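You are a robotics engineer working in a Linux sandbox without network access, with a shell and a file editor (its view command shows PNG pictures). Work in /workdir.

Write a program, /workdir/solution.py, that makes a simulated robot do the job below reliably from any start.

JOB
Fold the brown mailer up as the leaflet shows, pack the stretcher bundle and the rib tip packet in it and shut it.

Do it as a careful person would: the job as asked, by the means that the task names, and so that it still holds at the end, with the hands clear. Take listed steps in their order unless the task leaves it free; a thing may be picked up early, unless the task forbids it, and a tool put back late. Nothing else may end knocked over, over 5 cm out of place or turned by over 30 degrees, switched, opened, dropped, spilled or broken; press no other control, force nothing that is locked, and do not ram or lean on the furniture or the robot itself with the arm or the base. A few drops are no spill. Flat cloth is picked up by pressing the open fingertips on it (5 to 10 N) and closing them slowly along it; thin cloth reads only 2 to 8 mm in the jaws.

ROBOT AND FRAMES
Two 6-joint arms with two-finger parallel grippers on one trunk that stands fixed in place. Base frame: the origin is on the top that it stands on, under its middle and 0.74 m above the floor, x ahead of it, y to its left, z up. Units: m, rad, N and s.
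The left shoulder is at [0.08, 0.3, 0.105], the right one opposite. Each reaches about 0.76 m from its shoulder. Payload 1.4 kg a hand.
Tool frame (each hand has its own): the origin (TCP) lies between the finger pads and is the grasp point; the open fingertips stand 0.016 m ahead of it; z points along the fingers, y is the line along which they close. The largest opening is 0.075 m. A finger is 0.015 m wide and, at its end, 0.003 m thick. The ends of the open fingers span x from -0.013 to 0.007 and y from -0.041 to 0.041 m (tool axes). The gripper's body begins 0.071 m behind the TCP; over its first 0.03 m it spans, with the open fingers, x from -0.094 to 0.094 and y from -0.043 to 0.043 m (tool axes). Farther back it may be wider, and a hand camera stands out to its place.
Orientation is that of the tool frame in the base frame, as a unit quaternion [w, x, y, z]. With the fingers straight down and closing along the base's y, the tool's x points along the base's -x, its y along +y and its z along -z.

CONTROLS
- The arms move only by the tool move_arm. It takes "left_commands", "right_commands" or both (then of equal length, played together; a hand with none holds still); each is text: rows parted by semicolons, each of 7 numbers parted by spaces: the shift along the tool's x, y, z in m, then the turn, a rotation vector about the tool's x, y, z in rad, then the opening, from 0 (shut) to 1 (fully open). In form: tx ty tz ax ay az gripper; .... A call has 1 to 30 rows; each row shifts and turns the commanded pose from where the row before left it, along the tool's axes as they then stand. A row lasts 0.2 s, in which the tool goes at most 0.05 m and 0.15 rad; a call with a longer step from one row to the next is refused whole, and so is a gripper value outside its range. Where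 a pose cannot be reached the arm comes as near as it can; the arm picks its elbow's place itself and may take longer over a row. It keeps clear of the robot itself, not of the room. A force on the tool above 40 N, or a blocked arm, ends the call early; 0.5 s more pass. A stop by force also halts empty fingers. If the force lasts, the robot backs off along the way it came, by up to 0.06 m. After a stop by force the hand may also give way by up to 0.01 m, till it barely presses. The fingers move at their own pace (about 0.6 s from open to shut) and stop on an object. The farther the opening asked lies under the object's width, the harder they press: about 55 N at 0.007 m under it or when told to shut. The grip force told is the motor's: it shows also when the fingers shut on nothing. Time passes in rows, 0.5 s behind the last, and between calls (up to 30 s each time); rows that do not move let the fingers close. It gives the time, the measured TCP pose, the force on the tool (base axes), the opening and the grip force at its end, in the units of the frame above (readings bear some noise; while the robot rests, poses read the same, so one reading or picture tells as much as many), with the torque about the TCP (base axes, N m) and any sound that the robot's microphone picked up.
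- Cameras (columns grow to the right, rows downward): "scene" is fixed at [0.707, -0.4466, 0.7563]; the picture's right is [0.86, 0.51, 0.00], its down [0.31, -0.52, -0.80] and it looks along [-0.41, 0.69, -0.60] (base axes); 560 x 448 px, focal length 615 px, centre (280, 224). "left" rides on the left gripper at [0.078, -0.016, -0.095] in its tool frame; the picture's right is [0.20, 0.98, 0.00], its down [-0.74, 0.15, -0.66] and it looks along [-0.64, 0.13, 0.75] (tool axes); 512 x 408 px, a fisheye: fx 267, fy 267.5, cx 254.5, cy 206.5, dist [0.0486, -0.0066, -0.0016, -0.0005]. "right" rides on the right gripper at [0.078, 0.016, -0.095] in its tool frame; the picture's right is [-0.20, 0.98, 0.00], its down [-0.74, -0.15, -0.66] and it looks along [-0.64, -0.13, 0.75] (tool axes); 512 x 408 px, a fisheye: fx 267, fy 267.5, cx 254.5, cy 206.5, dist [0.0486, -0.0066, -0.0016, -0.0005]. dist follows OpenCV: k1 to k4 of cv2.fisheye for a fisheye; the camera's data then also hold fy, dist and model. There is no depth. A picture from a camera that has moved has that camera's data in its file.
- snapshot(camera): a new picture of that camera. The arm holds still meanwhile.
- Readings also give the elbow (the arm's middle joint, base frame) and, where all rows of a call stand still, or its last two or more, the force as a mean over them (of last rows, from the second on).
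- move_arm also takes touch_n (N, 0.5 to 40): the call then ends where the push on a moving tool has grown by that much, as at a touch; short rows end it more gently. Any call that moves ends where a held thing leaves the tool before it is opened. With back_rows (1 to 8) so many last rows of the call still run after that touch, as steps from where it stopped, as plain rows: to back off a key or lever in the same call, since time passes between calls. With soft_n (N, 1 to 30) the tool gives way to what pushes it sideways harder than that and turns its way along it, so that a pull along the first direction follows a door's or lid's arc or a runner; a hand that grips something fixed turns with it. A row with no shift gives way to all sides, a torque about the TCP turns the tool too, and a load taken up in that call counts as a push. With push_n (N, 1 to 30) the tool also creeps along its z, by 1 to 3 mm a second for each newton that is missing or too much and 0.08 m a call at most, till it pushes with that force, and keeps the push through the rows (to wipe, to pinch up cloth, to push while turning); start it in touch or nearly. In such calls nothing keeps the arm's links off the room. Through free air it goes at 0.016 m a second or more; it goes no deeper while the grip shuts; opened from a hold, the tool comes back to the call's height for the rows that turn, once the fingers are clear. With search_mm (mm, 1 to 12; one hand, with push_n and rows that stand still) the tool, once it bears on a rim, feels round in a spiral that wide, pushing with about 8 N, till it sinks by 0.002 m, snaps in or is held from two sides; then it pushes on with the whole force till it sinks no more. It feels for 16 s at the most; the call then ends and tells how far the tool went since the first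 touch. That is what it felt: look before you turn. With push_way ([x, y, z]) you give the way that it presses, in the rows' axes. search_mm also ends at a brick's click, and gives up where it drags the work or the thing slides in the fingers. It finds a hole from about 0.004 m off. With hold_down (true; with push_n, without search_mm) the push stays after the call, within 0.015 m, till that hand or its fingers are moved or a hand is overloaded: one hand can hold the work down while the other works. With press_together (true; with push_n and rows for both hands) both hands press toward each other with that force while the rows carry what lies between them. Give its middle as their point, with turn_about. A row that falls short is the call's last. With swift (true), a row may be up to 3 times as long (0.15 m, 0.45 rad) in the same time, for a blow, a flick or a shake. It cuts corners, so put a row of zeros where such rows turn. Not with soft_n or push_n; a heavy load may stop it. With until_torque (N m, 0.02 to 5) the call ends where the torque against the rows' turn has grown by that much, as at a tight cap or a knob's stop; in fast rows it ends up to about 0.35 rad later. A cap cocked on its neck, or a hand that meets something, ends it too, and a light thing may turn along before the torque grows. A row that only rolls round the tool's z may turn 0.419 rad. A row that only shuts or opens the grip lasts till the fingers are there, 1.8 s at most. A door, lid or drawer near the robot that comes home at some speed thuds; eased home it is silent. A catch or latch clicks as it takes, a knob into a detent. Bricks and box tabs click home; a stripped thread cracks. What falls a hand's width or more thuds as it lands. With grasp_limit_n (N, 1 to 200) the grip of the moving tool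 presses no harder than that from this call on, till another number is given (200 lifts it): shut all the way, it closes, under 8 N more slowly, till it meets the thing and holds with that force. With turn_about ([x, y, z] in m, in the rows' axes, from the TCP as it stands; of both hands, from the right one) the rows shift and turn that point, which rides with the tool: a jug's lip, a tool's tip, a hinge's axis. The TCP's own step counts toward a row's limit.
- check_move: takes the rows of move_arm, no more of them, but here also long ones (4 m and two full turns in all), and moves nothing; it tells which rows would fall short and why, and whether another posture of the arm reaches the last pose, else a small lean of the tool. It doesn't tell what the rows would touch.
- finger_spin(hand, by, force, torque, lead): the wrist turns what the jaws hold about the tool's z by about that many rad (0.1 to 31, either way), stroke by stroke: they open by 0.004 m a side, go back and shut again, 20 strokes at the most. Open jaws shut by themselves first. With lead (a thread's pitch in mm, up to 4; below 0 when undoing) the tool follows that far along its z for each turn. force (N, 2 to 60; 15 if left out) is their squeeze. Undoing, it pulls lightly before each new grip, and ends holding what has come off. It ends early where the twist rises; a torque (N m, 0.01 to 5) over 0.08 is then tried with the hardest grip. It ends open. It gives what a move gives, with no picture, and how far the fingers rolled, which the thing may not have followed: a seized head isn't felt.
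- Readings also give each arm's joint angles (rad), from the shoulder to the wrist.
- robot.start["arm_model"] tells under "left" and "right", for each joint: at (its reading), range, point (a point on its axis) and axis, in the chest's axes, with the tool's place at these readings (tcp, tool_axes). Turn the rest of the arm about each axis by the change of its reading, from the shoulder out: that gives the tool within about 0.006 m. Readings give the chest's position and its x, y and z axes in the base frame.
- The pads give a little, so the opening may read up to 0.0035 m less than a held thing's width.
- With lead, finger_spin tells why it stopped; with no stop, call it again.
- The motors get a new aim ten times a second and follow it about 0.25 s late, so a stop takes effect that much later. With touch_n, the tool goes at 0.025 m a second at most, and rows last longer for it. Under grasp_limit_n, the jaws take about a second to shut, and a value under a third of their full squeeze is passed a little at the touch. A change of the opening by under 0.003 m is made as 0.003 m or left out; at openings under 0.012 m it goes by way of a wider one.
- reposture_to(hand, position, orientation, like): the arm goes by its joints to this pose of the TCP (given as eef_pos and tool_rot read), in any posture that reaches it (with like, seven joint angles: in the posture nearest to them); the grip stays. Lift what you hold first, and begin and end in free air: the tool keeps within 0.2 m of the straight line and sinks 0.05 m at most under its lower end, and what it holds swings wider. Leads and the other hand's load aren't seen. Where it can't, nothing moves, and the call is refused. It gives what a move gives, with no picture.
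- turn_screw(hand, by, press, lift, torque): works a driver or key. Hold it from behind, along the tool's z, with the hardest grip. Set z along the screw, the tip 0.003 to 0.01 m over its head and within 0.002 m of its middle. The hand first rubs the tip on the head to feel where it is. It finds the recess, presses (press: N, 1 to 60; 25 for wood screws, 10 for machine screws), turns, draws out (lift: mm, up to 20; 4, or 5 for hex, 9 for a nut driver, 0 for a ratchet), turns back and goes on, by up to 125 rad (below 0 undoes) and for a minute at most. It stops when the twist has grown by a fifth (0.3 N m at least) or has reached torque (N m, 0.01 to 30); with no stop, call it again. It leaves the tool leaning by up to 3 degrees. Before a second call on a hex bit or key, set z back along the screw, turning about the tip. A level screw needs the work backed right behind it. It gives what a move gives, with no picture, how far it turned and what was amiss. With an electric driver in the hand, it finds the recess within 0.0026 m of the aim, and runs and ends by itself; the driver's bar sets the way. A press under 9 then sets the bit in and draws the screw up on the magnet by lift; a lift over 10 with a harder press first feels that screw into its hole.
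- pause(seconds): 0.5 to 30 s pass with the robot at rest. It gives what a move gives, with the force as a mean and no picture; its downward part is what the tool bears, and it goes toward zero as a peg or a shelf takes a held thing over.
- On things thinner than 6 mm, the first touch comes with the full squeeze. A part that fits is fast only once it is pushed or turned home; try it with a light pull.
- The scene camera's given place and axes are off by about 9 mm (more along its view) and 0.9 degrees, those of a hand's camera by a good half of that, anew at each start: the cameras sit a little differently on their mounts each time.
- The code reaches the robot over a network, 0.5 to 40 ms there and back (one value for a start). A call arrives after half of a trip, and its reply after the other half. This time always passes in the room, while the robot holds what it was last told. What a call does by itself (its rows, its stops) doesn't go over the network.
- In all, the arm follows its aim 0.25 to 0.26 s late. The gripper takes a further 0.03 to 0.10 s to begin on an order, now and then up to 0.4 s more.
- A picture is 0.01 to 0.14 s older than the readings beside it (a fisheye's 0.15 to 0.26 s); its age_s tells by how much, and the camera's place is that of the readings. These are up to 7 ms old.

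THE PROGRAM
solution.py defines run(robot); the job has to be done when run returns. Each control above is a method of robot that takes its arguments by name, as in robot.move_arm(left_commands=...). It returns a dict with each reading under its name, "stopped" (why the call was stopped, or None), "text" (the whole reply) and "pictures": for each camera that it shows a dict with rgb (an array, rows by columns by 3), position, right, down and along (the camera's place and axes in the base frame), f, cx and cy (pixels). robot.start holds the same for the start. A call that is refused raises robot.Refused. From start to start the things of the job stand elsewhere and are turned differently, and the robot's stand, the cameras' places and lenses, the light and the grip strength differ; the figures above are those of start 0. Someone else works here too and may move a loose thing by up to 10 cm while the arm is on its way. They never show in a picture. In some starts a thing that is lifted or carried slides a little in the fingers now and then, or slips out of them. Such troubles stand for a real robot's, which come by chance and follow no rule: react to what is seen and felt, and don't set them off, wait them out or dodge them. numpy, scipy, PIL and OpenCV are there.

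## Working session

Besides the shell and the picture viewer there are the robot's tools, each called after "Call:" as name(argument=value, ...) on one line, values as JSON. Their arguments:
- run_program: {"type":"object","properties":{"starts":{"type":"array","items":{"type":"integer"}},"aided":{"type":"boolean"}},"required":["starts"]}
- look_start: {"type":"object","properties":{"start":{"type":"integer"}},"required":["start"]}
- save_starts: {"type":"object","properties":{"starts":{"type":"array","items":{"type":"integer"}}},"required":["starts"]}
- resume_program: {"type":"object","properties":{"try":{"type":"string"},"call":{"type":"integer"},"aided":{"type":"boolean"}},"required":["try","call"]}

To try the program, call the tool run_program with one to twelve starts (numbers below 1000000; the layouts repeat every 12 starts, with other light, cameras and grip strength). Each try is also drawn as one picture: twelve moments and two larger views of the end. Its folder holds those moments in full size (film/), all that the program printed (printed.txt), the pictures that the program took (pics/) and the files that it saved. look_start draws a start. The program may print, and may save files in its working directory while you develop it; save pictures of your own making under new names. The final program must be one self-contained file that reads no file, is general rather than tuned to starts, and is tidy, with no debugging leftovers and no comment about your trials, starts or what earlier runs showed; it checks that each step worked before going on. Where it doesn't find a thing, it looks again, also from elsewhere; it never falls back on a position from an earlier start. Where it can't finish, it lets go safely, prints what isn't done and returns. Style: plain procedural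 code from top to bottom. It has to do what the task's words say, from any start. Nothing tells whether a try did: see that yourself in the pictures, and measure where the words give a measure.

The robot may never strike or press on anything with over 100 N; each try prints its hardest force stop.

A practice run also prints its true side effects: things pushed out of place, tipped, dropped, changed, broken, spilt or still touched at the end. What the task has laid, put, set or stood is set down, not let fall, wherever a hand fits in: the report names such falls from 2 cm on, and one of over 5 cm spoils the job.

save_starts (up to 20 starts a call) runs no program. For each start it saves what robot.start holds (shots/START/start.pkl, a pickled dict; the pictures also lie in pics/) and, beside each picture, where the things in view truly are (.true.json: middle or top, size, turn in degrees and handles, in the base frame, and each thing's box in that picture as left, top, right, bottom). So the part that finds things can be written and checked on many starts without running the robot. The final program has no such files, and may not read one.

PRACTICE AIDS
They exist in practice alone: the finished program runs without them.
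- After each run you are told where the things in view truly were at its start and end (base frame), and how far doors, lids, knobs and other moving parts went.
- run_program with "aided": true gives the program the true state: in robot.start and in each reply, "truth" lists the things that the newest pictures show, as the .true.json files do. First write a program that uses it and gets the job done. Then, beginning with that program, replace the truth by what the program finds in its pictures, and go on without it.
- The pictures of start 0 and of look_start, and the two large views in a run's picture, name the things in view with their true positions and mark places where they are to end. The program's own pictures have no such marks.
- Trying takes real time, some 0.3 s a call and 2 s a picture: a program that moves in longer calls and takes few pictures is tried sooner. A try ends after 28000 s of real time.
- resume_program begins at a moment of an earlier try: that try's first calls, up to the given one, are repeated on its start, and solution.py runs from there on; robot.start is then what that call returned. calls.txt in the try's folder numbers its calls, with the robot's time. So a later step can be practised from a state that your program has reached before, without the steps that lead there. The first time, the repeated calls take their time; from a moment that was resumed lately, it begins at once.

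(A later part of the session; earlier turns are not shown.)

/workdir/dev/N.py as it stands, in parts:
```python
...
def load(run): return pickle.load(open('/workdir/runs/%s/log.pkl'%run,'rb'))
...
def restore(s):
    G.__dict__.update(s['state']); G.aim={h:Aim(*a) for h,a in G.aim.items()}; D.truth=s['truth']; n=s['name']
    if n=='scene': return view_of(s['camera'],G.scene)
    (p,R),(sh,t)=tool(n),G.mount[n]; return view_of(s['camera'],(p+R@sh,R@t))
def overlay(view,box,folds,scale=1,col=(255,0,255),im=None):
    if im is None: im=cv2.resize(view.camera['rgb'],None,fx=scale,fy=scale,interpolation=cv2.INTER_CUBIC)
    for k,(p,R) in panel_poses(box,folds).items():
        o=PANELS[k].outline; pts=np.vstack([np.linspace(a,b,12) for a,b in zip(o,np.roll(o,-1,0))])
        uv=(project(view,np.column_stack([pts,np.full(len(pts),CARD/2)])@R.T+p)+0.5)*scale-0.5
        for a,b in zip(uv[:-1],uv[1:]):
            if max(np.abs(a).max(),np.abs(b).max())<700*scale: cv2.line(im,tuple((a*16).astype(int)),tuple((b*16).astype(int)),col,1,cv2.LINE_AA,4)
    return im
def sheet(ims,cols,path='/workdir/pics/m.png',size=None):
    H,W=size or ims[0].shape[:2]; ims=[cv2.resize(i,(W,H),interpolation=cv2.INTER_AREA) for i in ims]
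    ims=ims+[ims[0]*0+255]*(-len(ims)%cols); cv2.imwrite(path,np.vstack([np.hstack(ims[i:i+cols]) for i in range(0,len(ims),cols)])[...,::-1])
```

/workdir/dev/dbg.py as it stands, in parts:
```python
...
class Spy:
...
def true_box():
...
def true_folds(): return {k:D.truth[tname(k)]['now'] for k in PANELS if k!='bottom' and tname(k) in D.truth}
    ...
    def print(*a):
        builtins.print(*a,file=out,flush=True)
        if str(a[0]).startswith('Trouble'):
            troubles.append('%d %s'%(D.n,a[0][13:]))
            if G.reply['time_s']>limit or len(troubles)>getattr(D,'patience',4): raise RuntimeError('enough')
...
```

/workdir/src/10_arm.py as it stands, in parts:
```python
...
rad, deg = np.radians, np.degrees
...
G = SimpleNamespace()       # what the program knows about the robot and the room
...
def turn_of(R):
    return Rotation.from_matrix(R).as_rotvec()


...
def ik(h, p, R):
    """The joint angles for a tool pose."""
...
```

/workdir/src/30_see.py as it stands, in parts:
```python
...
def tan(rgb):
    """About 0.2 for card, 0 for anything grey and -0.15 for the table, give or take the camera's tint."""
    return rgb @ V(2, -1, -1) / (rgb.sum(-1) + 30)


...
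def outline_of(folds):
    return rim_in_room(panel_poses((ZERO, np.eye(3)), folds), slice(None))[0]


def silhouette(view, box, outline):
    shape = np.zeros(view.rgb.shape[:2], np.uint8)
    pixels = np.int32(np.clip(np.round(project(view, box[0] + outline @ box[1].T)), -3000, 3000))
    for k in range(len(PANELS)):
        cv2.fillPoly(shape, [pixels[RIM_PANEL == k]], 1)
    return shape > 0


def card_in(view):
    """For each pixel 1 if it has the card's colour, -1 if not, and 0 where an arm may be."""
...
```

View /workdir/pics/m.png

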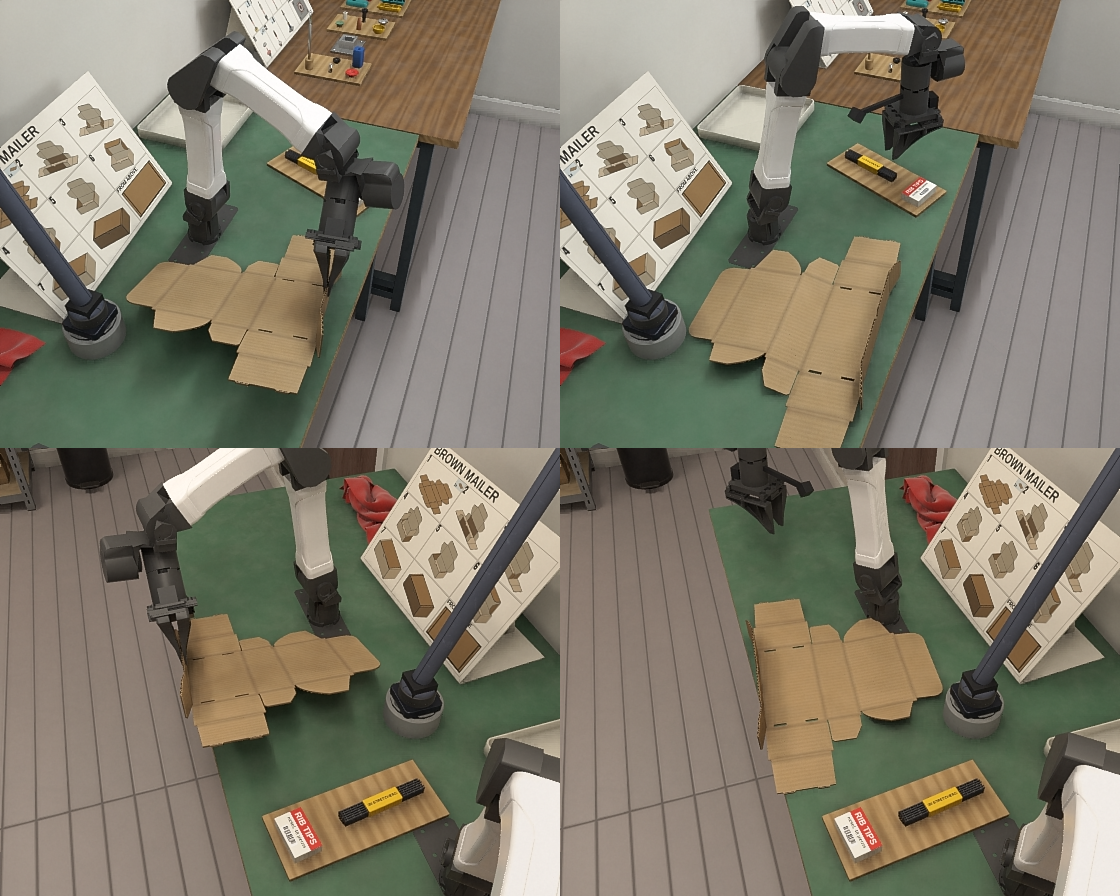

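```bash
cd /workdir/runs; for s in 55 131; do echo "=== $s"; awk '/== 6 /,/Trouble/' 081_start$s/log.txt | cut -c1-220;  awk '/Trouble/,0' 081_start$s/log.txt | sed -n 2,3p | cut -c1-250; done
```

```text
=== 55
221 == 6 the left flap done t=531 box 256,-33,0 th -11 |fw=89 bw=88 Lfe=91 Lbe=89 Low=48? Lwt=31? Rfe=90 Rbe=90 Row=90 Rwt=84 Riw=95
   place [0. 0. 0.] 0 0
   place [0. 0. 0.] 10 -20
   223 S 253/349 m0.02 moved 4 err [3 3 0] 0.6 
   225 L 127/171 m0.03 moved 2 err [1 2 0] 0.3  dq [-0.1 -0.1 -0.2 -0.6  0.2  0.4]
226 over box 258,-29,0 th -6 |Low=90 Lwt=41 | l tip [  4 103  77] err [ 3  2 -1] 1deg w61.5
227 astride box 258,-29,0 th -6 |Lwt=99 Liw=42 | l tip [ 4 85 33] err [1 0 5] 1deg w34.9
228 follow [0. 0. 0.] box 258,-29,0 th -6 | | l tip [ 4 85 33] err [1 0 5] 1deg w34.9
229 follow [-0.5 -0.1 -2.3] box 258,-29,0 th -6 |Liw=59 | l tip [ 4 90 32] err [ 1 -1  4] 1deg w22.1
234 squeezed 59N box 255,-37,5 th -7 pitch -3 roll -1 |bw=86 l=-4 Lwt=76 Liw=105 | l tip [ 3 92 36] err [ 0 -4  5] 2deg w8.5
  ! 236 stopped stopped in row 3 (left hand): the force on the tool passed its limit at 40 N (the readings are from after the stop); the commanded pose is now the measured one
  ! 236 heard click, click
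Trouble with the left side wall: a move ended early: stopped in row 3 (left hand): the force on the tool passed its limit at 40 N (the readings are from after the stop); the commanded pose is now the measured one.
236 FAILED box 251,-35,2 th -6 pitch 1 roll 0 |fw=88 bw=86 l=-9 Lfe=90 Lbe=90 Low=90 Lwt=81 Liw=99 Rfe=90 Rbe=90? Row=90? Rwt=84 Riw=95 | l tip [ 1 91 30] err [0 0 0] 0deg w9.2 | r tip [  33 -485  114] err [0 0 0] 0deg w33.5
   242 S 322/420 m0.02 moved 13 err [4 6 0] 0.6 Lwt-52 Liw-98
=== 131
201 == 6 the left flap done t=484 box 261,-28,0 th -14 |fw=89 bw=89 Lfe=91 Lbe=90 Low=48 Lwt=32? Llw=-7? Rfe=90 Rbe=90? Row=90 Rwt=84 Riw=95
   place [0. 0. 0.] 0 0
   place [0. 0. 0.] 10 -20
   203 S 163/220 m0.06 moved 3 err [ 2 -1  0] 0.7 
   205 L 129/169 m0.02 moved 1 err [ 2 -1  0] 0.3  dq [ 0.  -0.1 -0.1 -0.  -0.2 -0.2]
206 over box 260,-26,0 th -6 |Low=90 Lwt=46 Liw=4 | l tip [  3 102  74] err [ 2  2 -3] 1deg w62.6
207 astride box 260,-26,0 th -6 |Lwt=99 Liw=42 | l tip [ 4 86 32] err [1 1 4] 1deg w35.4
208 follow [0. 0. 0.] box 260,-26,0 th -6 | | l tip [ 4 86 32] err [1 1 4] 1deg w35.4
209 follow [-0.5 -0.3 -1.8] box 260,-26,0 th -6 |Liw=60 | l tip [ 4 92 31] err [1 0 3] 1deg w22.4
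214 squeezed 50N box 258,-35,2 th -6 pitch -2 roll 0 |bw=86 l=-6 Lfe=90 Lwt=76 Liw=104 | l tip [ 2 91 35] err [-1 -5  4] 1deg w8.5
  ! 216 stopped stopped in row 3 (left hand): the force on the tool passed its limit at 40 N (the readings are from after the stop); the commanded pose is now the measured one
  ! 216 heard click, click
Trouble with the left side wall: a move ended early: stopped in row 3 (left hand): the force on the tool passed its limit at 40 N (the readings are from after the stop); the commanded pose is now the measured one.
216 FAILED box 256,-34,0 th -6 |fw=89 bw=86 l=-10 Lfe=90 Lbe=90 Low=90 Lwt=84 Liw=97 Llw=-7 Rfe=90 Rbe=90? Row=90? Rwt=84 Riw=95 | l tip [ 1 91 29] err [0 0 0] 0deg w9.2 | r tip [  32 -488  116] err [0 0 0] 0deg w33.7
   222 S 297/362 m0.02 moved 15 err [ 3 -1  0] 0.5 Low+4 Lwt-54 Liw-96
```

```bash
cd /workdir/runs; for s in 49; do echo "=== $s"; awk '/== 7 /,0' 081_start$s/log.txt | cut -c1-220 | head -40; done; echo == 112; awk '/== 12 /,0' 081_start112/log.txt | cut -c1-220 | head -60
```

```text
=== 49
241 == 7 the right side wall done t=559 box 225,-16,0 th 3 |fw=89? bw=89? l=-2? Lfe=90 Lbe=89? Low=90 Lwt=84 Liw=95 Rfe=90 Rbe=90 Row=90 Rwt=85 Riw=94
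   place [  0. -30.   0.] 0 -30
   243 R NOT FOUND 149/226 m0.37 150/221 m0.37 33/70 m0.25
   244 S NOT FOUND 279/336 m0.21 283/333 m0.21 279/336 m0.21 286/333 m0.21 283/333 m0.21
Trouble with the rib tip packet: the mailer is not where it should be.
244 FAILED box 225,-16,0 th 3 |fw=89 bw=89 Lfe=90 Lbe=89? Low=90? Lwt=84 Liw=95? Rfe=90 Rbe=90 Row=90 Rwt=85 Riw=94 | l tip [ 47 535 101] err [  1   6 -14] 1deg w34.1 | r tip [ 57 -82  93] err [0 1 4] 1deg w37.4
   250 S NOT FOUND 280/327 m0.29 281/327 m0.29 279/327 m0.29 277/321 m0.29 281/326 m0.29
   252 L 125/154 m0.19 moved 2 err [-1  5  0] -1.2  dq [-0.1 -0.1 -0.1 -0.2 -0.4  1.1]
   place [  0. -30.   0.] 0 -30
   255 R NOT FOUND 122/201 m0.41 120/203 m0.41 68/104 m0.22
   256 S NOT FOUND 284/336 m0.29 285/335 m0.29 287/335 m0.29 290/339 m0.29 282/334 m0.29
Trouble with the rib tip packet: the mailer is not where it should be.
256 FAILED box 225,-16,0 th 3 |fw=89 bw=89 Lfe=90 Lbe=90? Low=90 Lwt=84 Liw=95 Rfe=90? Rbe=90? Row=90 Rwt=85 Riw=94 | l tip [ 34 523 116] err [-1 -4  1] 1deg w75.0 | r tip [ 61 -83  93] err [3 0 3] 1deg w37.4
   262 S NOT FOUND 281/327 m0.35 285/325 m0.35 266/333 m0.35 281/322 m0.35 276/320 m0.35
   264 L 122/148 m0.19 moved 2 err [-2  6  0] -2.0  dq [-0.1 -0.1 -0.1 -0.3 -0.5  0.9]
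   place [  0. -30.   0.] 0 -30
   267 R NOT FOUND 143/212 m0.38 142/214 m0.38 30/63 m0.23
   268 S NOT FOUND 290/337 m0.29 287/338 m0.29 290/336 m0.29 288/339 m0.29 285/337 m0.29
Trouble with the rib tip packet: the mailer is not where it should be.
step[0]; attempt(*step); save('%d %s'%(k,step[0]))
                   ~~~~~~~^^^^^^^
  File "solution.py", line 1841, in attempt
    print('Trouble with %s: %s.' % (what, trouble))
    ~~~~~^^^^^^^^^^^^^^^^^^^^^^^^^^^^^^^^^^^^^^^^^^
  File "solution.py", line 1913, in print
    if G.reply['time_s']>limit or len(troubles)>getattr(D,'patience',4): raise RuntimeError('enough')
                                                                         ^^^^^^^^^^^^^^^^^^^^^^^^^^^^
RuntimeError: enough

268 FAILED box 225,-16,0 th 3 |fw=89 bw=89 Lfe=90 Lbe=90? Low=90 Lwt=84 Liw=95 Rfe=90? Rbe=90? Row=90 Rwt=85 Riw=94 | l tip [ 29 523 116] err [ 0 -4  0] 1deg w75.0 | r tip [ 62 -85  91] err [ 5 -2  2] 1deg w37.4
== 112
325 == 12 the right wing done t=721 box 278,1,0 th 18 |fw=91 bw=90 lt=5? Lfe=90 Lbe=90? Low=90 Lwt=84 Liw=95 Llw=89 Rfe=90 Rbe=90? Row=90 Rwt=84 Riw=95 Rlw=89?
   place [0. 0. 0.] 0 0
   327 S 232/258 m0.13 moved 7 err [ 4 -1  0] 0.3 lt+54
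   331 S 330/354 m0.13 moved 0 err [ 3 -1  0] 0.2 lt+54
   333 R 148/191 m0.11 moved 86 err [-35  70  -5] 13.8 lt+50 dq [ 0.2  0.1  0.1 -0.  -0.5 -3.6]
Trouble with the lid: the mailer is not where it should be.
333 FAILED box 268,34,5 th -3 pitch -5 roll -0 |fw=90 bw=90 l=-3 lt=8 Lfe=90? Lbe=90? Low=90? Lwt=84 Liw=95? Llw=89 Rfe=90? Rbe=90 Row=90 Rwt=84 Riw=95 Rlw=89 | l tip [ 88 403 118] err [ 1 -1  3] 1deg w33.6 | r tip [-14 
   339 S 306/353 m0.12 moved 91 err [3 0 0] 1.2 l-7 lt+51
   place [0. 0. 0.] 0 0
   341 L 157/214 m0.04 moved 4 err [ 2 -4  0] 0.5 lt+51 dq [-0.2 -0.  -0.  -0.1 -0.1  0.4]
342 before pinch box 238,14,0 th 2 |lt=6? | l tip [56 43 37] err [1 0 5] 1deg w37.4
   345 S 242/277 m0.12 moved 8 err [ 4  0 -2] 0.9 lt+51
   349 S 336/379 m0.12 moved 1 err [ 4 -1  0] 0.7 lt+51
   351 R 90/135 m0.13 moved 3 err [2 1 0] -1.0 lt+42 dq [-0.   0.2  0.3  0.6  0.1 -1.6]
352 arc box 259,35,0 th -3 |l=3 lt=8 | r tip [-25 -15 159] err [ 3 -1 18] 3deg w49.7
  ! 353 stopped stopped in row 3 (right hand): the held thing left the tool; the commanded pose is now the measured one
354 follow [0. 0. 0.] box 266,36,0 th -4 |l=6 | r tip [-14 -13 157] err [ 6  2 19] 4deg w47.3
   lid angle 14 r 85
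355 follow [ 1.1  3.3 -4.9] box 266,36,0 th -4 |l=12 | r tip [ -4 -12 152] err [ 9  2 17] 5deg w47.9
   lid angle 21 r 84
356 follow [ 0.7  3.8 -5.8] box 266,37,0 th -4 |l=20 lt=6 | r tip [  7 -11 147] err [13  4 17] 5deg w47.9
   lid angle 28 r 86
357 follow [-0.1  3.7 -5.9] box 263,42,0 th -4 |l=27 lt=3 | r tip [ 15  -6 140] err [14  8 15] 6deg w47.9
   lid angle 34 r 85
358 follow [-1.3  3.1 -6.2] box 243,47,0 th -3 |l=40 lt=-2 | r tip [ 10  -4 125] err [ 4 11  7] 3deg w47.6
   lid angle 36 r 73
359 follow [-1.9  0.9 -5.8] box 211,37,0 th -3 |l=57 lt=-9 | r tip [ -3 -16 101] err [-13  -1 -10] 3deg w47.3
   lid angle 35 r 50
360 follow [-0.3 -1.2 -3. ] box 206,33,0 th -3 |l=63 | r tip [ -1 -21  91] err [-16  -6 -13] 5deg w47.3
   lid angle 44 r 46
361 follow [ 1.7 -2.5  0.2] box 210,29,0 th -4 |l=66 lt=-6 | r tip [  4 -26  85] err [-15 -10 -12] 4deg w46.9
   lid angle 52 r 47
362 follow [ 3.6 -2.   2.3] box 224,30,0 th -5 |l=68 lt=-3 | r tip [ 18 -24  81] err [-4 -8 -8] 3deg w46.9
   lid angle 63 r 58
363 follow [0. 0. 0.] box 223,30,0 th -5 |l=74 lt=-8 | r tip [ 19 -23  71] err [-5 -7 -9] 3deg w47.3
   lid angle 72 r 56
364 follow [0.7 0.8 1.6] box 222,30,0 th -5 |lt=-13 | r tip [ 21 -21  71] err [-6 -6 -9] 3deg w50.4
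   lid angle 74 r 54
365 follow [1.5 1.  3.3] box 223,31,0 th -4 |lt=-9 | r tip [ 29 -17  76] err [-5 -2 -4] 3deg w59.5
   lid angle 73 r 57
366 follow [2.  0.6 4.2] box 223,31,0 th -4 |l=80 lt=-6 | r tip [ 38 -16  74] err [-1 -1 -5] 2deg w66.1
   lid angle 82 r 60
367 follow [ 1.7 -0.4  5.9] box 223,31,0 th -4 |l=83 | r tip [ 41 -17  70] err [-2 -2 -2] 1deg w70.0
   lid angle 86 r 61
368 follow [ 2.  -0.1  5.9] box 223,31,0 th -4 |l=87 | r tip [ 42 -17  64] err [-2 -2 -1] 1deg w70.0
   lid angle 92 r 61
369 follow [2.2 0.3 5.7] box 223,31,0 th -4 | | r tip [ 42 -18  61] err [-2 -3 -4] 1deg w70.0
   lid angle 95 r 61
   373 S 337/359 m0.02 moved 30 err [ 4 -1  0] 0.9 lt+90
Trouble with the lid: the lid does not stay shut.
373 FAILED box 230,23,0 th -3 |fw=90? bw=91? l=52? Lfe=90? Lbe=90? Low=90 Lwt=84 Liw=95? Llw=89 Rfe=90? Rbe=90? Row=90? Rwt=84 Riw=95? Rlw=89? | l tip [-10 494 115] err [1 0 0] 0deg w33.3 | r tip [  28 -539  117] err [0 
   376 S 340/359 m0.02 moved 0 err [ 4 -1  0] 0.8 lt+91
   place [0. 0. 0.] 0 0
   378 L 202/256 m0.01 moved 8 err [7 3 0] 0.1 lt+89 dq [-0.3 -0.   0.   0.   0.7 -0.1]
379 before pinch box 216,-45,0 th -8 | | l tip [67 35 65] err [11 -7 32] 5deg w37.4
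Trouble with the lid: the left hand has no hold of the card.
step[0]; attempt(*step); save('%d %s'%(k,step[0]))
                   ~~~~~~~^^^^^^^
  File "solution.py", line 1841, in attempt
    print('Trouble with %s: %s.' % (what, trouble))
```

```bash
cd /workdir/runs; for s in 112 126 108 113; do echo == $s; awk '/== 9 /,/== 10 /' 081_start$s/log.txt | cut -c1-200 | grep -v "^   place" | awk '/tuck angle/{printf "%s\n",$0; next} {printf "%s",$0; if ($0 !~ /follow/) print ""}' ; done; echo == 111;  awk '/== 12 /,0' 081_start111/log.txt | cut -c1-200 | awk '/lid angle/{printf "%s\n",$0; next} {printf "%s",$0; if ($0 !~ /follow/) print ""}'
```

```text
== 112
270 == 9 the stretcher bundle done t=619 box 261,2,0 th -14 |fw=89? bw=89? Lfe=90? Lbe=90 Low=90 Lwt=84 Liw=95 Rfe=90 Rbe=90 Row=90 Rwt=84 Riw=96
   272 L 156/197 m0.10 moved 3 err [ 2 -4  0] 1.4  dq [-0.1 -0.1 -0.1 -0.3  0.2  0.1]
273 before pinch box 261,2,0 th -14 | | l tip [-52  64 119] err [2 2 3] 1deg w33.6
275 lid held box 260,2,0 th -14 | | l tip [-54  64 116] err [0 2 0] 1deg w2.1
   277 R 139/180 m0.01 moved 4 err [2 0 0] 1.4  dq [-0.1 -0.1 -0.1  0.2  0.4 -0.2]
279 follow [0. 0. 0.] box 261,2,0 th -13 |lt=3 | r tip [-79 -42 196] err [ -2  -7 -16] 1deg w45.1   tuck angle -3 r 27
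280 follow [ 0.1 -0.9  3.9] box 265,4,0 th -11 |l=2 lt=11 | r tip [-59 -42 197] err [  4  -7 -11] 1deg w54.6   tuck angle 36 r 34
281 follow [-0.2 -0.7  6.2] box 267,5,0 th -10 |bw=90 | r tip [-58 -41 198] err [-4 -7  0] 1deg w65.5   tuck angle 42 r 36
282 follow [2.  0.7 4.6] box 270,7,0 th -8 |lt=14 | r tip [-55 -33 190] err [-7  1  9] 4deg w69.6   tuck angle 54 r 32
283 follow [5.6 1.8 0.8] box 273,9,0 th -7 |l=5 | r tip [-51 -27 181] err [-5  7 15] 6deg w69.6   tuck angle 68 r 30
284 follow [ 6.   1.9 -3. ] box 274,9,0 th -7 |lt=12 | r tip [-51 -26 174] err [-3  8 14] 6deg w69.3   tuck angle 81 r 27
285 follow [ 5.3  1.4 -4.3] box 274,9,0 th -7 |lt=14 | r tip [-55 -25 165] err [-5  9 11] 6deg w69.3   tuck angle 103 r 22
286 follow [ 5.3  0.8 -4.5] box 274,9,0 th -7 | | r tip [-55 -25 164] err [-3  9 15] 7deg w69.6   tuck angle 105 r 22
287 follow [ 4.7  0.9 -5.1] box 274,9,0 th -7 | | r tip [-56 -25 162] err [-1  9 18] 7deg w69.6   tuck angle 109 r 22
288 follow [ 4.   1.4 -5.6] box 273,10,0 th -6 |lt=17 Llw=2 | r tip [-68 -31 136] err [-8  4 -3] 4deg w69.6   tuck angle 166 r 35
   294 S 305/332 m0.14 moved 7 err [ 4 -1  0] 1.0 lt+54
294 == 10 the tuck flap done t=658 box 264,5,0 th -12 |fw=90? bw=91? lt=5? Lfe=90? Lbe=90? Low=90 Lwt=84 Liw=95 Rfe=90 Rbe=90 Row=90 Rwt=84 Riw=95
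== 126
287 == 9 the stretcher bundle done t=649 box 265,3,0 th -13 |fw=89? bw=89? Lfe=90? Lbe=90? Low=90? Lwt=82? Liw=98? Llw=-15 Rfe=90 Rbe=90 Row=90 Rwt=83 Riw=96
   289 L 124/154 m0.13 moved 8 err [-4 -2  0] 0.3 Llw+15 dq [-0.3 -0.1 -0.3 -0.4 -0.3  0.2]
290 before pinch box 265,3,0 th -13 | | l tip [-53  62 118] err [1 0 2] 0deg w33.7
292 lid held box 263,3,0 th -12 |Llw=-3 | l tip [-52  63 115] err [ 1  1 -1] 1deg w2.0
   294 R 132/168 m0.01 moved 4 err [-1  2  0] -1.0  dq [-0.1 -0.1 -0.   0.2  0.2  0. ]
296 follow [0. 0. 0.] box 264,4,0 th -11 |lt=6 | r tip [-82 -42 193] err [ -5  -7 -19] 2deg w45.1   tuck angle -13 r 24
297 follow [ 0.6 -1.7  4.9] box 268,5,0 th -9 |l=2 lt=14 | r tip [-61 -42 195] err [  2  -8 -13] 1deg w54.6   tuck angle 33 r 30
298 follow [ 0.8 -1.7  6.8] box 271,7,0 th -8 |bw=91 | r tip [-59 -41 195] err [-5 -7 -2] 2deg w64.9   tuck angle 41 r 33
299 follow [ 3.2 -0.8  5.8] box 274,9,0 th -6 | | r tip [-55 -36 191] err [-7 -2  9] 4deg w69.2   tuck angle 51 r 32
300 follow [6.8 1.3 1. ] box 278,11,0 th -4 |l=6 | r tip [-51 -27 178] err [-5  7 12] 6deg w69.0   tuck angle 73 r 26
301 follow [ 6.5  1.2 -2.1] box 278,11,0 th -4 | | r tip [-54 -26 169] err [-6  8  9] 6deg w69.0   tuck angle 94 r 21
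302 follow [ 6.2  0.7 -3.2] box 278,11,0 th -4 | | r tip [-54 -26 167] err [-4  7 13] 6deg w68.9   tuck angle 97 r 21
303 follow [ 5.4  0.9 -4.3] box 278,12,0 th -4 | | r tip [-57 -26 154] err [-5  8  6] 6deg w69.0   tuck angle 131 r 23
   309 S 429/472 m0.09 moved 5 err [0 4 0] -0.6 
Trouble with the tuck flap: the fold of the tuck has not held.
309 FAILED box 265,4,0 th -11 |fw=90? bw=90? lt=9? Lfe=90? Lbe=90? Low=90? Lwt=82? Liw=97? Llw=-9 Rfe=90 Rbe=90 Row=90 Rwt=83 Riw=96 | l tip [-215  523  115] err [ 2 -2  0] 1deg w34.2 | r tip [  87 -5
   312 S 421/465 m0.09 moved 1 err [-1  4  0] -0.7 
   314 L 246/320 m0.13 moved 5 err [-5  2  0] -1.0  dq [-0.2 -0.1 -0.3 -1.2 -0.  -1. ]
315 before pinch box 265,4,0 th -11 | | l tip [-53  63 116] err [1 1 0] 0deg w34.2
317 lid held box 257,6,0 th -10 |Llw=-2 | l tip [-53  63 114] err [ 1  1 -2] 1deg w2.2
   319 R 95/134 m0.01 moved 2 err [2 2 0] -1.7  dq [-0.1 -0.   0.   0.2  0.4 -0.2]
321 follow [0. 0. 0.] box 257,6,0 th -10 | | r tip [-77 -36 212] err [ 0 -1  0] 0deg w45.1   tuck angle 2 r 43
322 follow [ 0.1  0.2 -0. ] box 259,6,0 th -10 |l=2 lt=20 | r tip [-59 -36 208] err [ 4 -1 -1] 2deg w54.7   tuck angle 32 r 44
323 follow [-0.4  0.5  0.1] box 260,7,0 th -9 |lt=29 | r tip [-57 -35 203] err [-3  0  6] 0deg w65.5   tuck angle 42 r 43
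324 follow [ 1.   1.3 -2. ] box 260,7,0 th -9 |lt=57 | r tip [-51 -31 188] err [-3  3  7] 1deg w69.2   tuck angle 65 r 39
325 follow [ 2.4  1.3 -4. ] box 260,7,0 th -9 |lt=94 | r tip [-48 -31 169] err [-1  4  3] 1deg w69.2   tuck angle 94 r 38
326 follow [ 3.3  0.7 -4.7] box 260,7,0 th -9 |lt=110 | r tip [-45 -31 159] err [ 2  4 -1] 1deg w69.4   tuck angle 107 r 42
327 follow [ 3.2 -0.4 -3.8] box 258,6,0 th -10 |lt=119 | r tip [-39 -39 146] err [ 9 -4 -7] 3deg w69.5   tuck angle 118 r 53
   333 S 383/424 m0.07 moved 4 err [-1  5  0] -0.6 lt-3
333 == 10 the tuck flap done t=728 box 258,6,0 th -10 |fw=90? bw=90? lt=60? Lfe=90? Lbe=90? Low=90? Lwt=82? Liw=97? Llw=-9 Rfe=90 Rbe=90? Row=90 Rwt=83 Riw=96
== 108
270 == 9 the stretcher bundle done t=612 box 263,-9,0 th -16 |fw=89? bw=89? Lfe=90? Lbe=90 Low=90 Lwt=82 Liw=97? Rfe=90 Rbe=90 Row=90 Rwt=82 Riw=98
   272 L 141/169 m0.10 moved 7 err [ 5 -5  0] 1.6  dq [-0.3 -0.1 -0.2 -0.5  0.  -0.1]
273 before pinch box 263,-10,0 th -16 | | l tip [-49  64 120] err [4 2 4] 1deg w33.5
275 lid held box 263,-11,0 th -16 | | l tip [-51  64 118] err [3 2 2] 1deg w2.2
   277 R 126/165 m0.01 moved 3 err [5 0 0] 1.4  dq [-0.  -0.2 -0.1  0.2  0.2 -0.1]
279 follow [0. 0. 0.] box 263,-11,0 th -16 | | r tip [-79 -36 210] err [-3 -1 -3] 0deg w44.6   tuck angle -1 r 40
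280 follow [ 0.4 -0.3  0.7] box 267,-11,0 th -13 |l=2 lt=10 | r tip [-60 -36 208] err [ 3 -1  0] 1deg w54.4   tuck angle 27 r 43
281 follow [ 0.5 -0.3  0.7] box 268,-10,0 th -13 |bw=90 lt=18 | r tip [-59 -35 204] err [-5  0  7] 1deg w65.9   tuck angle 37 r 42
282 follow [ 2.7  0.2 -1.9] box 268,-10,0 th -13 |lt=54 | r tip [-48 -32 187] err [0 3 6] 1deg w69.5   tuck angle 67 r 41
283 follow [ 3.9  0.2 -3.6] box 268,-10,0 th -13 |lt=96 | r tip [-44 -31 166] err [2 4 1] 1deg w69.5   tuck angle 96 r 41
284 follow [ 4.2 -0.9 -3.3] box 268,-10,0 th -13 |lt=108 | r tip [-40 -31 158] err [ 7  4 -1] 2deg w69.8   tuck angle 105 r 45
285 follow [ 3.5 -2.1 -2.2] box 266,-11,0 th -14 |lt=117 | r tip [-36 -39 147] err [12 -3 -6] 4deg w69.8   tuck angle 115 r 54
   291 S 318/374 m0.09 moved 5 err [8 2 0] 1.9 
291 == 10 the tuck flap done t=649 box 265,-12,0 th -14 |fw=89? bw=90? lt=58? Lfe=90? Lbe=90? Low=90 Lwt=82 Liw=97 Rfe=90 Rbe=90 Row=90 Rwt=82 Riw=98
== 113
295 == 9 the stretcher bundle done t=670 box 230,-6,0 th -14 |fw=89? bw=89? Lfe=90? Lbe=90? Low=90? Lwt=82? Liw=98? Rfe=90 Rbe=90 Row=90 Rwt=85 Riw=94
   297 L 161/200 m0.11 moved 5 err [0 1 0] 0.2  dq [-0.1 -0.1 -0.2 -0.3 -0.1 -0.2]
298 before pinch box 230,-6,0 th -14 | | l tip [-54  62 120] err [0 0 4] 1deg w33.4
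300 lid held box 230,-5,0 th -14 | | l tip [-54  62 117] err [-1  0  1] 0deg w2.2
   302 R 142/176 m0.01 moved 2 err [1 3 0] 0.1  dq [-0.1 -0.1 -0.   0.3  0.3 -0.2]
304 follow [0. 0. 0.] box 229,-5,0 th -14 | | r tip [-79 -39 208] err [-2 -4 -4] 1deg w44.4   tuck angle -1 r 39
305 follow [0.5 0.1 0.7] box 234,-4,0 th -12 |lt=10 | r tip [-60 -39 207] err [ 3 -4 -1] 1deg w54.1   tuck angle 27 r 42
306 follow [0.8 1.  0.2] box 236,-3,0 th -11 |lt=15 | r tip [-58 -39 205] err [-4 -4  7] 1deg w65.8   tuck angle 36 r 42
307 follow [ 3.4  2.8 -3.3] box 236,-3,0 th -10 |bw=90 lt=54 | r tip [-45 -33 188] err [2 1 7] 2deg w69.3   tuck angle 66 r 42
308 follow [ 3.9  3.1 -4.9] box 236,-3,0 th -10 |lt=93 | r tip [-42 -29 168] err [4 5 3] 2deg w69.3   tuck angle 93 r 41
309 follow [ 4.2  2.3 -5.1] box 236,-3,0 th -10 |lt=108 | r tip [-42 -30 161] err [5 5 2] 2deg w69.5   tuck angle 103 r 42
310 follow [ 4.2  1.4 -4.9] box 232,-4,0 th -13 |lt=115 | r tip [-37 -35 149] err [12  0 -4] 3deg w69.7   tuck angle 113 r 53
311 follow [ 2.1  1.3 -3.3] box 231,-5,0 th -13 |lt=124 | r tip [-42 -37 143] err [ 9 -2 -5] 2deg w69.7   tuck angle 122 r 52
   317 S 377/417 m0.07 moved 4 err [0 6 0] -1.0 lt-4
317 == 10 the tuck flap done t=708 box 231,-5,0 th -13 |fw=89? bw=90? lt=62? Lfe=90? Lbe=90? Low=90? Lwt=82? Liw=98? Rfe=90 Rbe=90 Row=90 Rwt=85 Riw=94
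== 111
334 == 12 the right wing done t=743 box 276,0,0 th 19 |fw=90 bw=90 lt=56? Lfe=90 Lbe=90? Low=90 Lwt=83 Liw=96 Llw=92 Rfe=90 Rbe=90? Row=90 Rwt=81 Riw=98 Rlw=89?
   place [0. 0. 0.] 0 0
   336 S 283/296 m0.11 moved 5 err [4 0 0] 0.5 
   340 S 359/377 m0.10 moved 0 err [4 0 0] 0.4 
   342 R 142/168 m0.01 moved 4 err [5 3 0] -1.2  dq [ 0.  -0.2 -0.1 -0.1 -0.1 -0.3]
343 arc box 270,31,0 th -2 |l=9 lt=104 | r tip [-30 -12 147] err [-1  3  7] 1deg w49.6
344 follow [0. 0. 0.] box 270,31,0 th -2 |l=14 lt=108 | r tip [-20 -11 141] err [1 4 3] 2deg w49.4   lid angle 11 r 68
345 follow [-0.1 -0.5 -0.1] box 270,31,0 th -2 |l=18 | r tip [-13 -12 138] err [0 3 4] 2deg w49.4   lid angle 16 r 68
346 follow [ 0.  -0.7 -0.6] box 270,30,0 th -2 |lt=121 | r tip [-11 -13 128] err [-5  2 -1] 1deg w46.2   lid angle 20 r 63
347 follow [ 0.7 -1.3 -0.3] box 271,30,0 th -2 |l=20 lt=124 | r tip [ -6 -14 122] err [-6  1 -2] 1deg w46.8   lid angle 25 r 62
348 follow [ 1.5 -1.8  0. ] box 271,30,0 th -2 |l=26 | r tip [  0 -14 117] err [-5  1 -1] 1deg w46.8   lid angle 32 r 62
349 follow [ 2.2 -2.4  0.3] box 272,29,0 th -2 |l=33 | r tip [  7 -14 110] err [-4  1 -1] 0deg w46.9   lid angle 39 r 62
350 follow [ 2.8 -2.8  0.7] box 273,28,0 th -2 |l=39 | r tip [ 13 -16 104] err [-3 -1  0] 0deg w47.0   lid angle 46 r 63
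351 follow [ 3.2 -2.7  0.6] box 274,27,0 th -2 |l=46 | r tip [ 18 -16  96] err [-2 -1  0] 1deg w47.0   lid angle 53 r 64
352 follow [ 3.4 -2.4  0.6] box 274,27,0 th -2 |l=54 lt=121 | r tip [ 22 -16  87] err [ 0 -1 -2] 1deg w47.0   lid angle 61 r 64
353 follow [ 3.4 -2.2  1. ] box 274,27,0 th -2 |l=61 | r tip [ 24 -16  79] err [ 0 -1 -1] 1deg w47.0   lid angle 67 r 64
354 follow [0. 0. 0.] box 274,27,0 th -2 |l=67 lt=116 | r tip [ 26 -15  75] err [ 2  0 -5] 1deg w47.9   lid angle 71 r 63
355 follow [-0.2 -0.7  1.5] box 274,27,0 th -2 |l=69 lt=109 | r tip [ 28 -15  76] err [ 1  0 -4] 1deg w49.0   lid angle 73 r 63
356 follow [-0.3 -1.4  2.7] box 274,26,0 th -2 |lt=104 | r tip [ 26 -19  77] err [-8 -4 -3] 3deg w58.2   lid angle 71 r 55
357 follow [ 0.7 -0.9  2.9] box 274,26,0 th -2 |l=81 lt=97 | r tip [ 28 -21  69] err [-11  -5 -10] 5deg w66.4   lid angle 83 r 50
358 follow [ 1.8 -0.9  4.1] box 280,27,0 th -1 |l=84 lt=95 | r tip [ 37 -20  68] err [-6 -5 -4] 3deg w70.6   lid angle 87 r 56
359 follow [2.7 0.1 3.8] box 285,30,0 th -1 |l=91 lt=88 | r tip [ 43 -17  64] err [-1 -2 -1] 1deg w70.6   lid angle 92 r 62
360 follow [2.9 0.6 3.5] box 285,30,0 th -1 | | r tip [ 42 -17  63] err [-1 -2 -2] 1deg w70.6   lid angle 93 r 61
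   364 S 347/365 m0.02 moved 15 err [4 1 0] 0.7 l-9
Trouble with the lid: the lid does not stay shut.
364 FAILED box 285,30,0 th -1 |fw=89? bw=91? l=91? lt=88? Lfe=90? Lbe=90? Low=90 Lwt=83 Liw=96 Llw=92 Rfe=90? Rbe=90? Row=90? Rwt=81? Riw=98? Rlw=89? | l tip [-49 482 120] err [ 0 -4  5] 1deg w33.5 | 
   367 S 354/369 m0.02 moved 0 err [4 0 0] 0.7 l-10
370 follow [0. 0. 0.] box 285,30,0 th -1 | | r tip [ 25 -30  60] err [-14 -14 -19] 6deg w66.4   lid angle 94 r 46
371 follow [1.  1.2 2.3] box 288,35,0 th 0 |Liw=96 | r tip [ 35 -23  60] err [ -8  -7 -11] 4deg w70.6   lid angle 94 r 54
372 follow [1.5 1.5 3.9] box 292,39,0 th 0 | | r tip [ 40 -18  61] err [-4 -3 -4] 2deg w70.6   lid angle 94 r 59
373 follow [1.9 1.8 4.3] box 292,39,0 th 0 | | r tip [ 40 -19  60] err [-4 -3 -5] 2deg w70.6   lid angle 95 r 59
   378 S 286/320 m0.02 moved 15 err [10 -1  0] 0.6 l-7
378 == 13 the lid done t=830 box 292,39,0 th 0 |fw=89? bw=91? l=91? lt=88? Lfe=90? Lbe=90? Low=90 Lwt=83 Liw=96 Llw=92 Rfe=90? Rbe=90? Row=90? Rwt=81? Riw=98? Rlw=89?
380 == linger done t=861 box 292,39,0 th 0 |fw=89? bw=91? l=91? lt=88? Lfe=90? Lbe=90? Low=90 Lwt=83 Liw=96 Llw=92 Rfe=90? Rbe=90? Row=90? Rwt=81? Riw=98? Rlw=89?
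```

```bash
cd /workdir/dev; cat > a1.py <<'E'
from N import *
ims=[]
for r,ns in (('081_start49',(243,244,250)),):
    L=load(r)
    for s in L['shots']:
        if s['n'] in ns:
            v=restore(s); ims.append(overlay(v,true_box(),true_folds())); c=card_in(v); ims.append(np.uint8(np.dstack([c]*3)*127+128))
            sil=silhouette(v,G.box,outline_of(G.folds)); col=tan(v.rgb); print(s['n'],np.percentile(col[sil],[5,20,50,80,95]).round(2))
sheet([ims[i] for i in (0,2,4,1,3,5)],3,size=(448,560))
E
python3 a1.py
```

```text
243 [0.06 0.08 0.24 0.28 0.42]
244 [0.1  0.13 0.23 0.32 0.39]
250 [0.09 0.11 0.2  0.31 0.39]
```

View /workdir/pics/m.png

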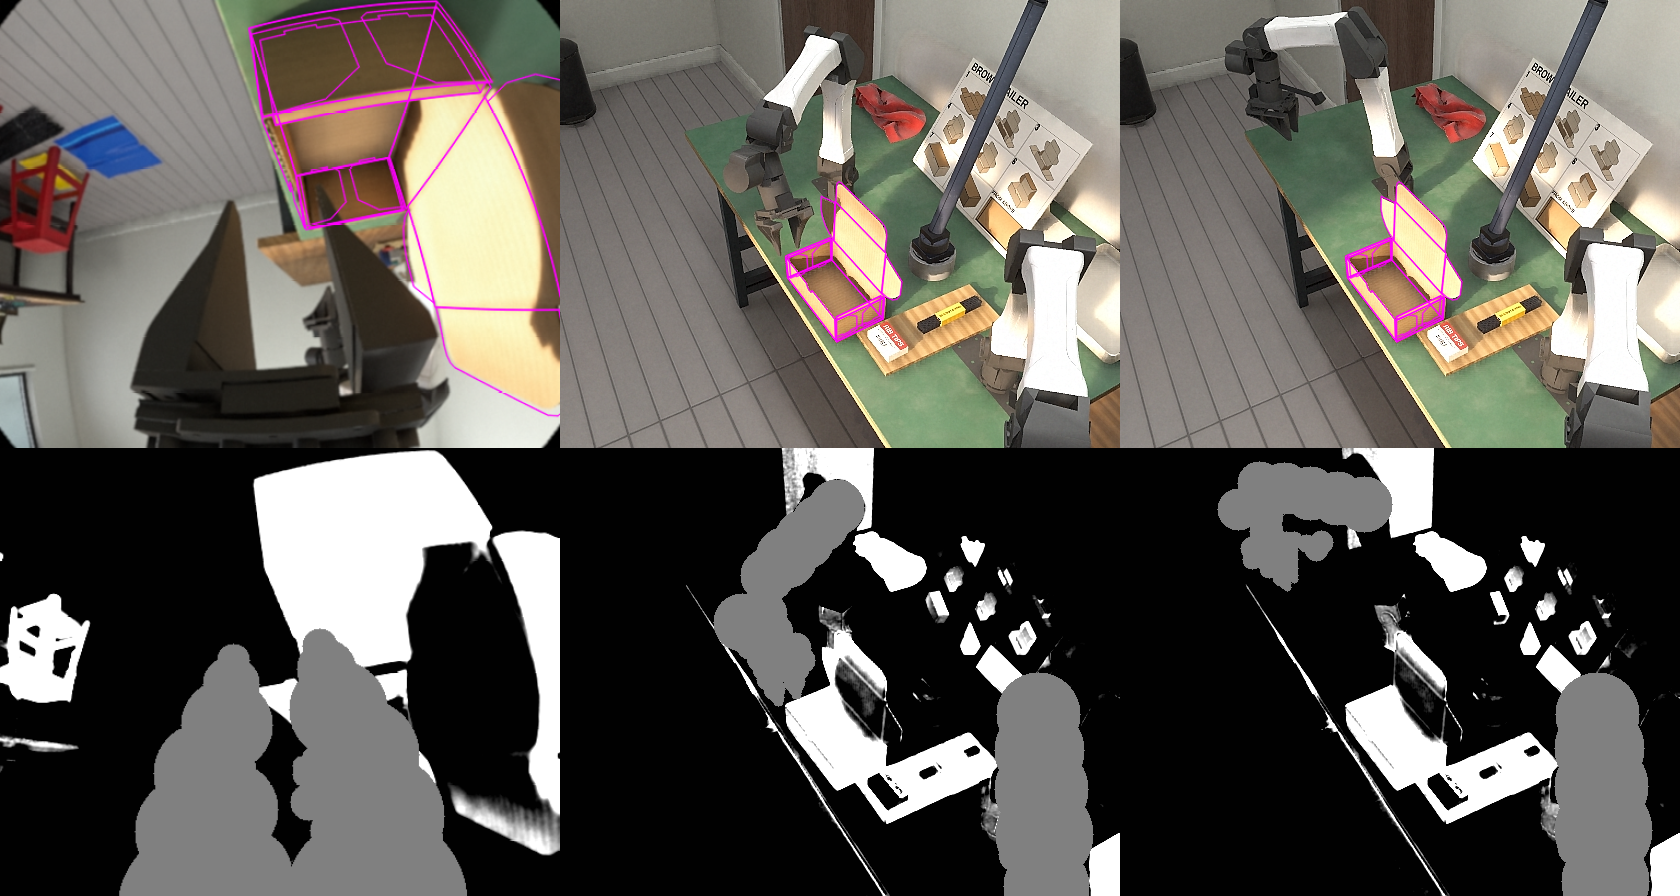

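```bash
cd /workdir/dev; cat > a2.py <<'E'
from N import *
L=load('081_start49')
for s in L['shots']:
    if s['n'] in (243,250):
        v=restore(s); sil=silhouette(v,G.box,outline_of(G.folds)); px=v.rgb[sil]
        for lo in range(60,256,20):
            m=(px[:,0]>=lo)&(px[:,0]<lo+20)
            if m.sum()>20: print(s['n'],lo,m.sum(),np.median(px[m],0).round(),np.percentile(tan(px[m]),[10,50,90]).round(2))
for r in ('081_start50','081_start128','081_start113','081_start111'):
    L=load(r)
    for k,e in enumerate(L['log']):
        if 'blocked' in str(e['r'].get('stopped')) or (r[-3:]=='113' and e['n']==120) or (r[-3:]=='111' and e['n']==113):
            for f in L['log'][k-1:k+1]:
                c=f['command']['right']; p=np.array(f['r']['right_eef_pos']); w,x,y,z=f['r']['right_tool_rot']; R=Rotation.from_quat([x,y,z,w]).as_matrix()
                print(r,f['n'],'lag',((c[0]-p)*1000).round(),deg(turn_of(c[1]@R.T)).round(1),'F',f['r']['right_contact_force'],'dq',deg(ik('right',*c)-ik('right',p,R)).round(1))
E
python3 a2.py; cd ../runs; grep -h "stopped" 07[3-9]*/log.txt 08*/log.txt | sed 's/.*hand): //' | cut -c1-50 | sort | uniq -c; grep -h " reach" 081*/log.txt | grep '!' | cut -c1-200 | head -20
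```

```text
243 60 4879 [73. 58. 36.] [0.23 0.25 0.41]
243 80 13278 [90. 72. 44.] [0.25 0.27 0.31]
243 100 6540 [106.  80.  54.] [0.25 0.27 0.43]
243 120 2764 [129.  95.  64.] [0.24 0.3  0.46]
243 140 2386 [149. 116.  81.] [0.03 0.28 0.49]
243 160 2014 [170. 133.  91.] [0.25 0.27 0.3 ]
243 180 1983 [185. 145. 100.] [0.26 0.27 0.3 ]
243 200 1741 [211. 165. 108.] [0.11 0.3  0.31]
243 220 1180 [230. 206. 150.] [0.02 0.19 0.29]
243 240 26312 [251. 246. 195.] [0.06 0.08 0.16]
250 80 224 [95. 67. 43.] [0.03 0.33 0.41]
250 100 510 [112.  79.  52.] [0.16 0.34 0.42]
250 120 611 [129.  95.  66.] [0.23 0.29 0.43]
250 140 577 [150. 114.  79.] [0.24 0.29 0.36]
250 160 845 [172. 129.  89.] [0.27 0.29 0.36]
250 180 1164 [189. 144.  99.] [0.27 0.28 0.36]
250 200 802 [209. 155.  97.] [0.18 0.34 0.37]
250 220 384 [230. 190. 133.] [0.08 0.23 0.31]
250 240 5475 [254. 241. 181.] [0.09 0.12 0.21]
081_start50 99 lag [-14. -19. -35.] [-5.8  7.  -1.9] F [1.5, 0.3, 4.1] dq [0.1 1.8 1.3 4.6 0.5 3.1]
081_start50 100 lag [-28. -39. -60.] [-11.9  12.   -2.9] F [0.1, -1.1, -0.3] dq [ 0.1  2.4  1.8 11.   0.8  4.3]
081_start128 99 lag [-15. -15. -24.] [-3.8  7.3 -1.2] F [0.0, -0.3, 3.2] dq [-0.6  0.4  0.9  4.7 -1.5  3.7]
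081_start128 100 lag [-33. -39. -56.] [-11.   13.5  -1.9] F [-1.3, -1.2, 0.9] dq [-0.5  1.5  2.  11.6 -1.5  4.7]
081_start113 119 lag [ -7. -21. -42.] [-7.8  6.6 -2.4] F [-3.7, -5.9, 6.8] dq [-0.5  2.5  0.8  6.1  0.7  2.9]
081_start113 120 lag [-18. -43. -67.] [-14.1   9.7  -3.2] F [-2.5, -1.9, 8.8] dq [-0.3  3.   1.9 11.4  1.4  3.3]
081_start111 112 lag [-11. -19. -32.] [-5.7  6.3 -1.2] F [-1.4, 1.0, 6.0] dq [-0.7  0.9  1.1  5.5 -0.6  2.2]
081_start111 113 lag [-20. -36. -51.] [-10.3   9.3  -2.4] F [0.7, 2.1, 6.0] dq [-0.7  1.5  2.1  9.2  0.4  2.8]
      4 the arm was blocked; the commanded pose is now the
      4 the force on the tool passed its limit at 40 N (th
      2 the force on the tool passed its limit at 42 N (th
      4 the force on the tool passed its limit at 44 N (th
     14 the held thing left the tool; the commanded pose i
  ! 165 right hand out of reach, approached as far as the arm can row 1 (row 1: the arm can't take that pose from this posture; short by 0.0 m and 0.052 rad)
  ! 182 right hand out of reach, approached as far as the arm can row 1 (row 1: the arm can't take that pose from this posture; short by 0.0 m and 0.052 rad)
  ! 179 left hand out of reach, approached as far as the arm can row 1 (row 1: the arm can't take that pose from this posture; short by 0.0 m and 0.052 rad)
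```

```bash
cd /workdir/runs; for s in 108 111 112 113 126 128 131 49 50 55 57 58; do echo "== $s"; grep -E "squeezed|rubbed|press box.*Lwt|press box.*Rwt|touch|heard|side wall done" 081_start$s/log.txt | awk '{ if ($0 ~ /==/) {print "  DONE"; next}; if ($0 ~ /heard/) {printf "[click] "; next}; n=split($0,a,"|"); m=split(a[n],b,"w"); printf "%s %s(%s w%s) ", $2, ($2=="squeezed"?$3:""), a[2], b[m] }' | cut -c1-330; done
```

```text
== 108
squeezed 55N(Rwt=69 Riw=111  w8.3) [click] rubbed (Rwt=81 Riw=99  w9.4)   DONE
squeezed 55N(bw=85 l=-7 Lwt=76 Liw=104  w8.6) [click] rubbed (l=-9 Lwt=82 Liw=99  w9.4)   DONE
== 111
squeezed 54N(Rwt=68 Riw=112  w8.5) [click] rubbed (Rwt=80 Riw=100  w9.2)   DONE
squeezed 53N(l=-6 Lfe=90 Lwt=70 Liw=110  w8.4) [click] rubbed (Lwt=83 Liw=98  w9.2)   DONE
== 112
squeezed 44N(Rwt=81 Riw=85  w16.8) squeezed 46N(Rfe=90 Rwt=69 Riw=111  w8.4) [click] rubbed (Rwt=84 Riw=97  w9.1)   DONE
squeezed 42N(bw=85 l=-7 Lwt=74 Liw=96  w14.0) squeezed 49N(fw=86 Lwt=69 Liw=111  w8.4) [click] rubbed (fw=88 l=-9 Lwt=84 Liw=97  w9.1)   DONE
== 113
squeezed 52N(fw=86 Rfe=90 Rwt=69 Riw=111  w8.6) [click] rubbed (Rwt=86 Riw=95  w9.2)   DONE
squeezed 50N(bw=85 l=-9 Lwt=77 Liw=92  w14.7) squeezed 33N(Lfe=90 Lwt=73 Liw=107  w8.8) rubbed (  w8.8) [click] touch (bw=89 Lwt=82 Liw=98  w0.0)   DONE
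== 126
squeezed 50N(Rwt=73 Riw=107  w8.5) [click] rubbed (Rwt=83 Riw=98  w9.2)   DONE
squeezed 50N(bw=85 l=-7 Lfe=90 Lwt=69 Liw=111  w8.3) [click] rubbed (l=-10 Lwt=82 Liw=99  w9.2)   DONE
== 128
squeezed 59N(Rwt=69 Riw=111  w8.4) [click] rubbed (fw=87 Rfe=90 Rwt=82 Riw=98  w9.0)   DONE
squeezed 52N(Lfe=90 Lwt=78 Liw=103  w8.6) [click] rubbed (Lwt=82 Liw=99  w9.2)   DONE
== 131
squeezed 50N(Rwt=71 Riw=110  w8.5) [click] rubbed (Rwt=84 Riw=96  w9.2)   DONE
squeezed 50N(bw=86 l=-6 Lfe=90 Lwt=76 Liw=104  w8.5) [click] squeezed 50N(l=-10  w8.8) rubbed (l=-12  w9.2) touch (bw=89  w0.0) press (Lwt=88 Liw=92  w0.0) squeezed 50N(l=-10  w8.8) rubbed (l=-12  w9.2) touch (bw=89  w0.0) 
== 49
squeezed 60N(Lwt=69 Liw=111  w8.5) [click] rubbed (fw=88 Lwt=85 Liw=96  w9.2)   DONE
squeezed 56N(fw=88 bw=85 l=-8 Rfe=90 Rwt=73 Riw=107  w8.5) [click] rubbed (l=-10 Rwt=85 Riw=95  w9.2)   DONE
== 50
squeezed 59N(fw=88 Lbe=-2 Rwt=72 Riw=108  w8.5) [click] rubbed (Rwt=85 Riw=95  w9.5)   DONE
squeezed 46N(bw=85 l=-7 Lfe=90 Lwt=74 Liw=97  w13.3) squeezed 59N(fw=88 Liw=107  w8.4) [click] rubbed (l=-9 Lwt=87 Liw=94  w9.3)   DONE
== 55
squeezed 59N(fw=87 Rfe=90 Rwt=70 Riw=110  w8.4) [click] rubbed (Rwt=84 Riw=96  w9.2)   DONE
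squeezed 59N(bw=86 l=-4 Lwt=76 Liw=105  w8.5) [click] squeezed 59N(l=-10 Liw=99  w8.5) rubbed (l=-12  w9.2) touch (bw=89  w0.0) press (Lwt=89 Liw=91  w0.0) squeezed 59N(l=-10  w8.7) rubbed (l=-12  w9.2) touch (bw=89  w0.0) 
== 57
squeezed 56N(Lbe=-3 Rfe=90 Rwt=69 Riw=111  w8.6) [click] rubbed (Rwt=82 Riw=98  w9.5)   DONE
squeezed 47N(l=-7 Lwt=87 Liw=76  w14.0) squeezed 56N(Lwt=85 Liw=80  w13.7) squeezed 56N(Lwt=83 Liw=82  w13.3) squeezed 54N(Lwt=77 Liw=91  w12.2) squeezed 56N(Lwt=76 Liw=93  w12.1) squeezed 56N(Lwt=72 Liw=99  w11.0) squeezed 55N(Lwt=69 Liw=106  w9.7) [click] rubbed (Lwt=86 Liw=95  w9.5)   DONE
== 58
squeezed 57N(fw=88 Lfe=90 Lwt=69 Liw=111  w8.4) [click] rubbed (Lwt=82 Liw=98  w9.3)   DONE
squeezed 57N(Rwt=72 Riw=108  w8.4) [click] rubbed (bw=89 l=-50 Rwt=83 Riw=97  w9.1)   DONE
```

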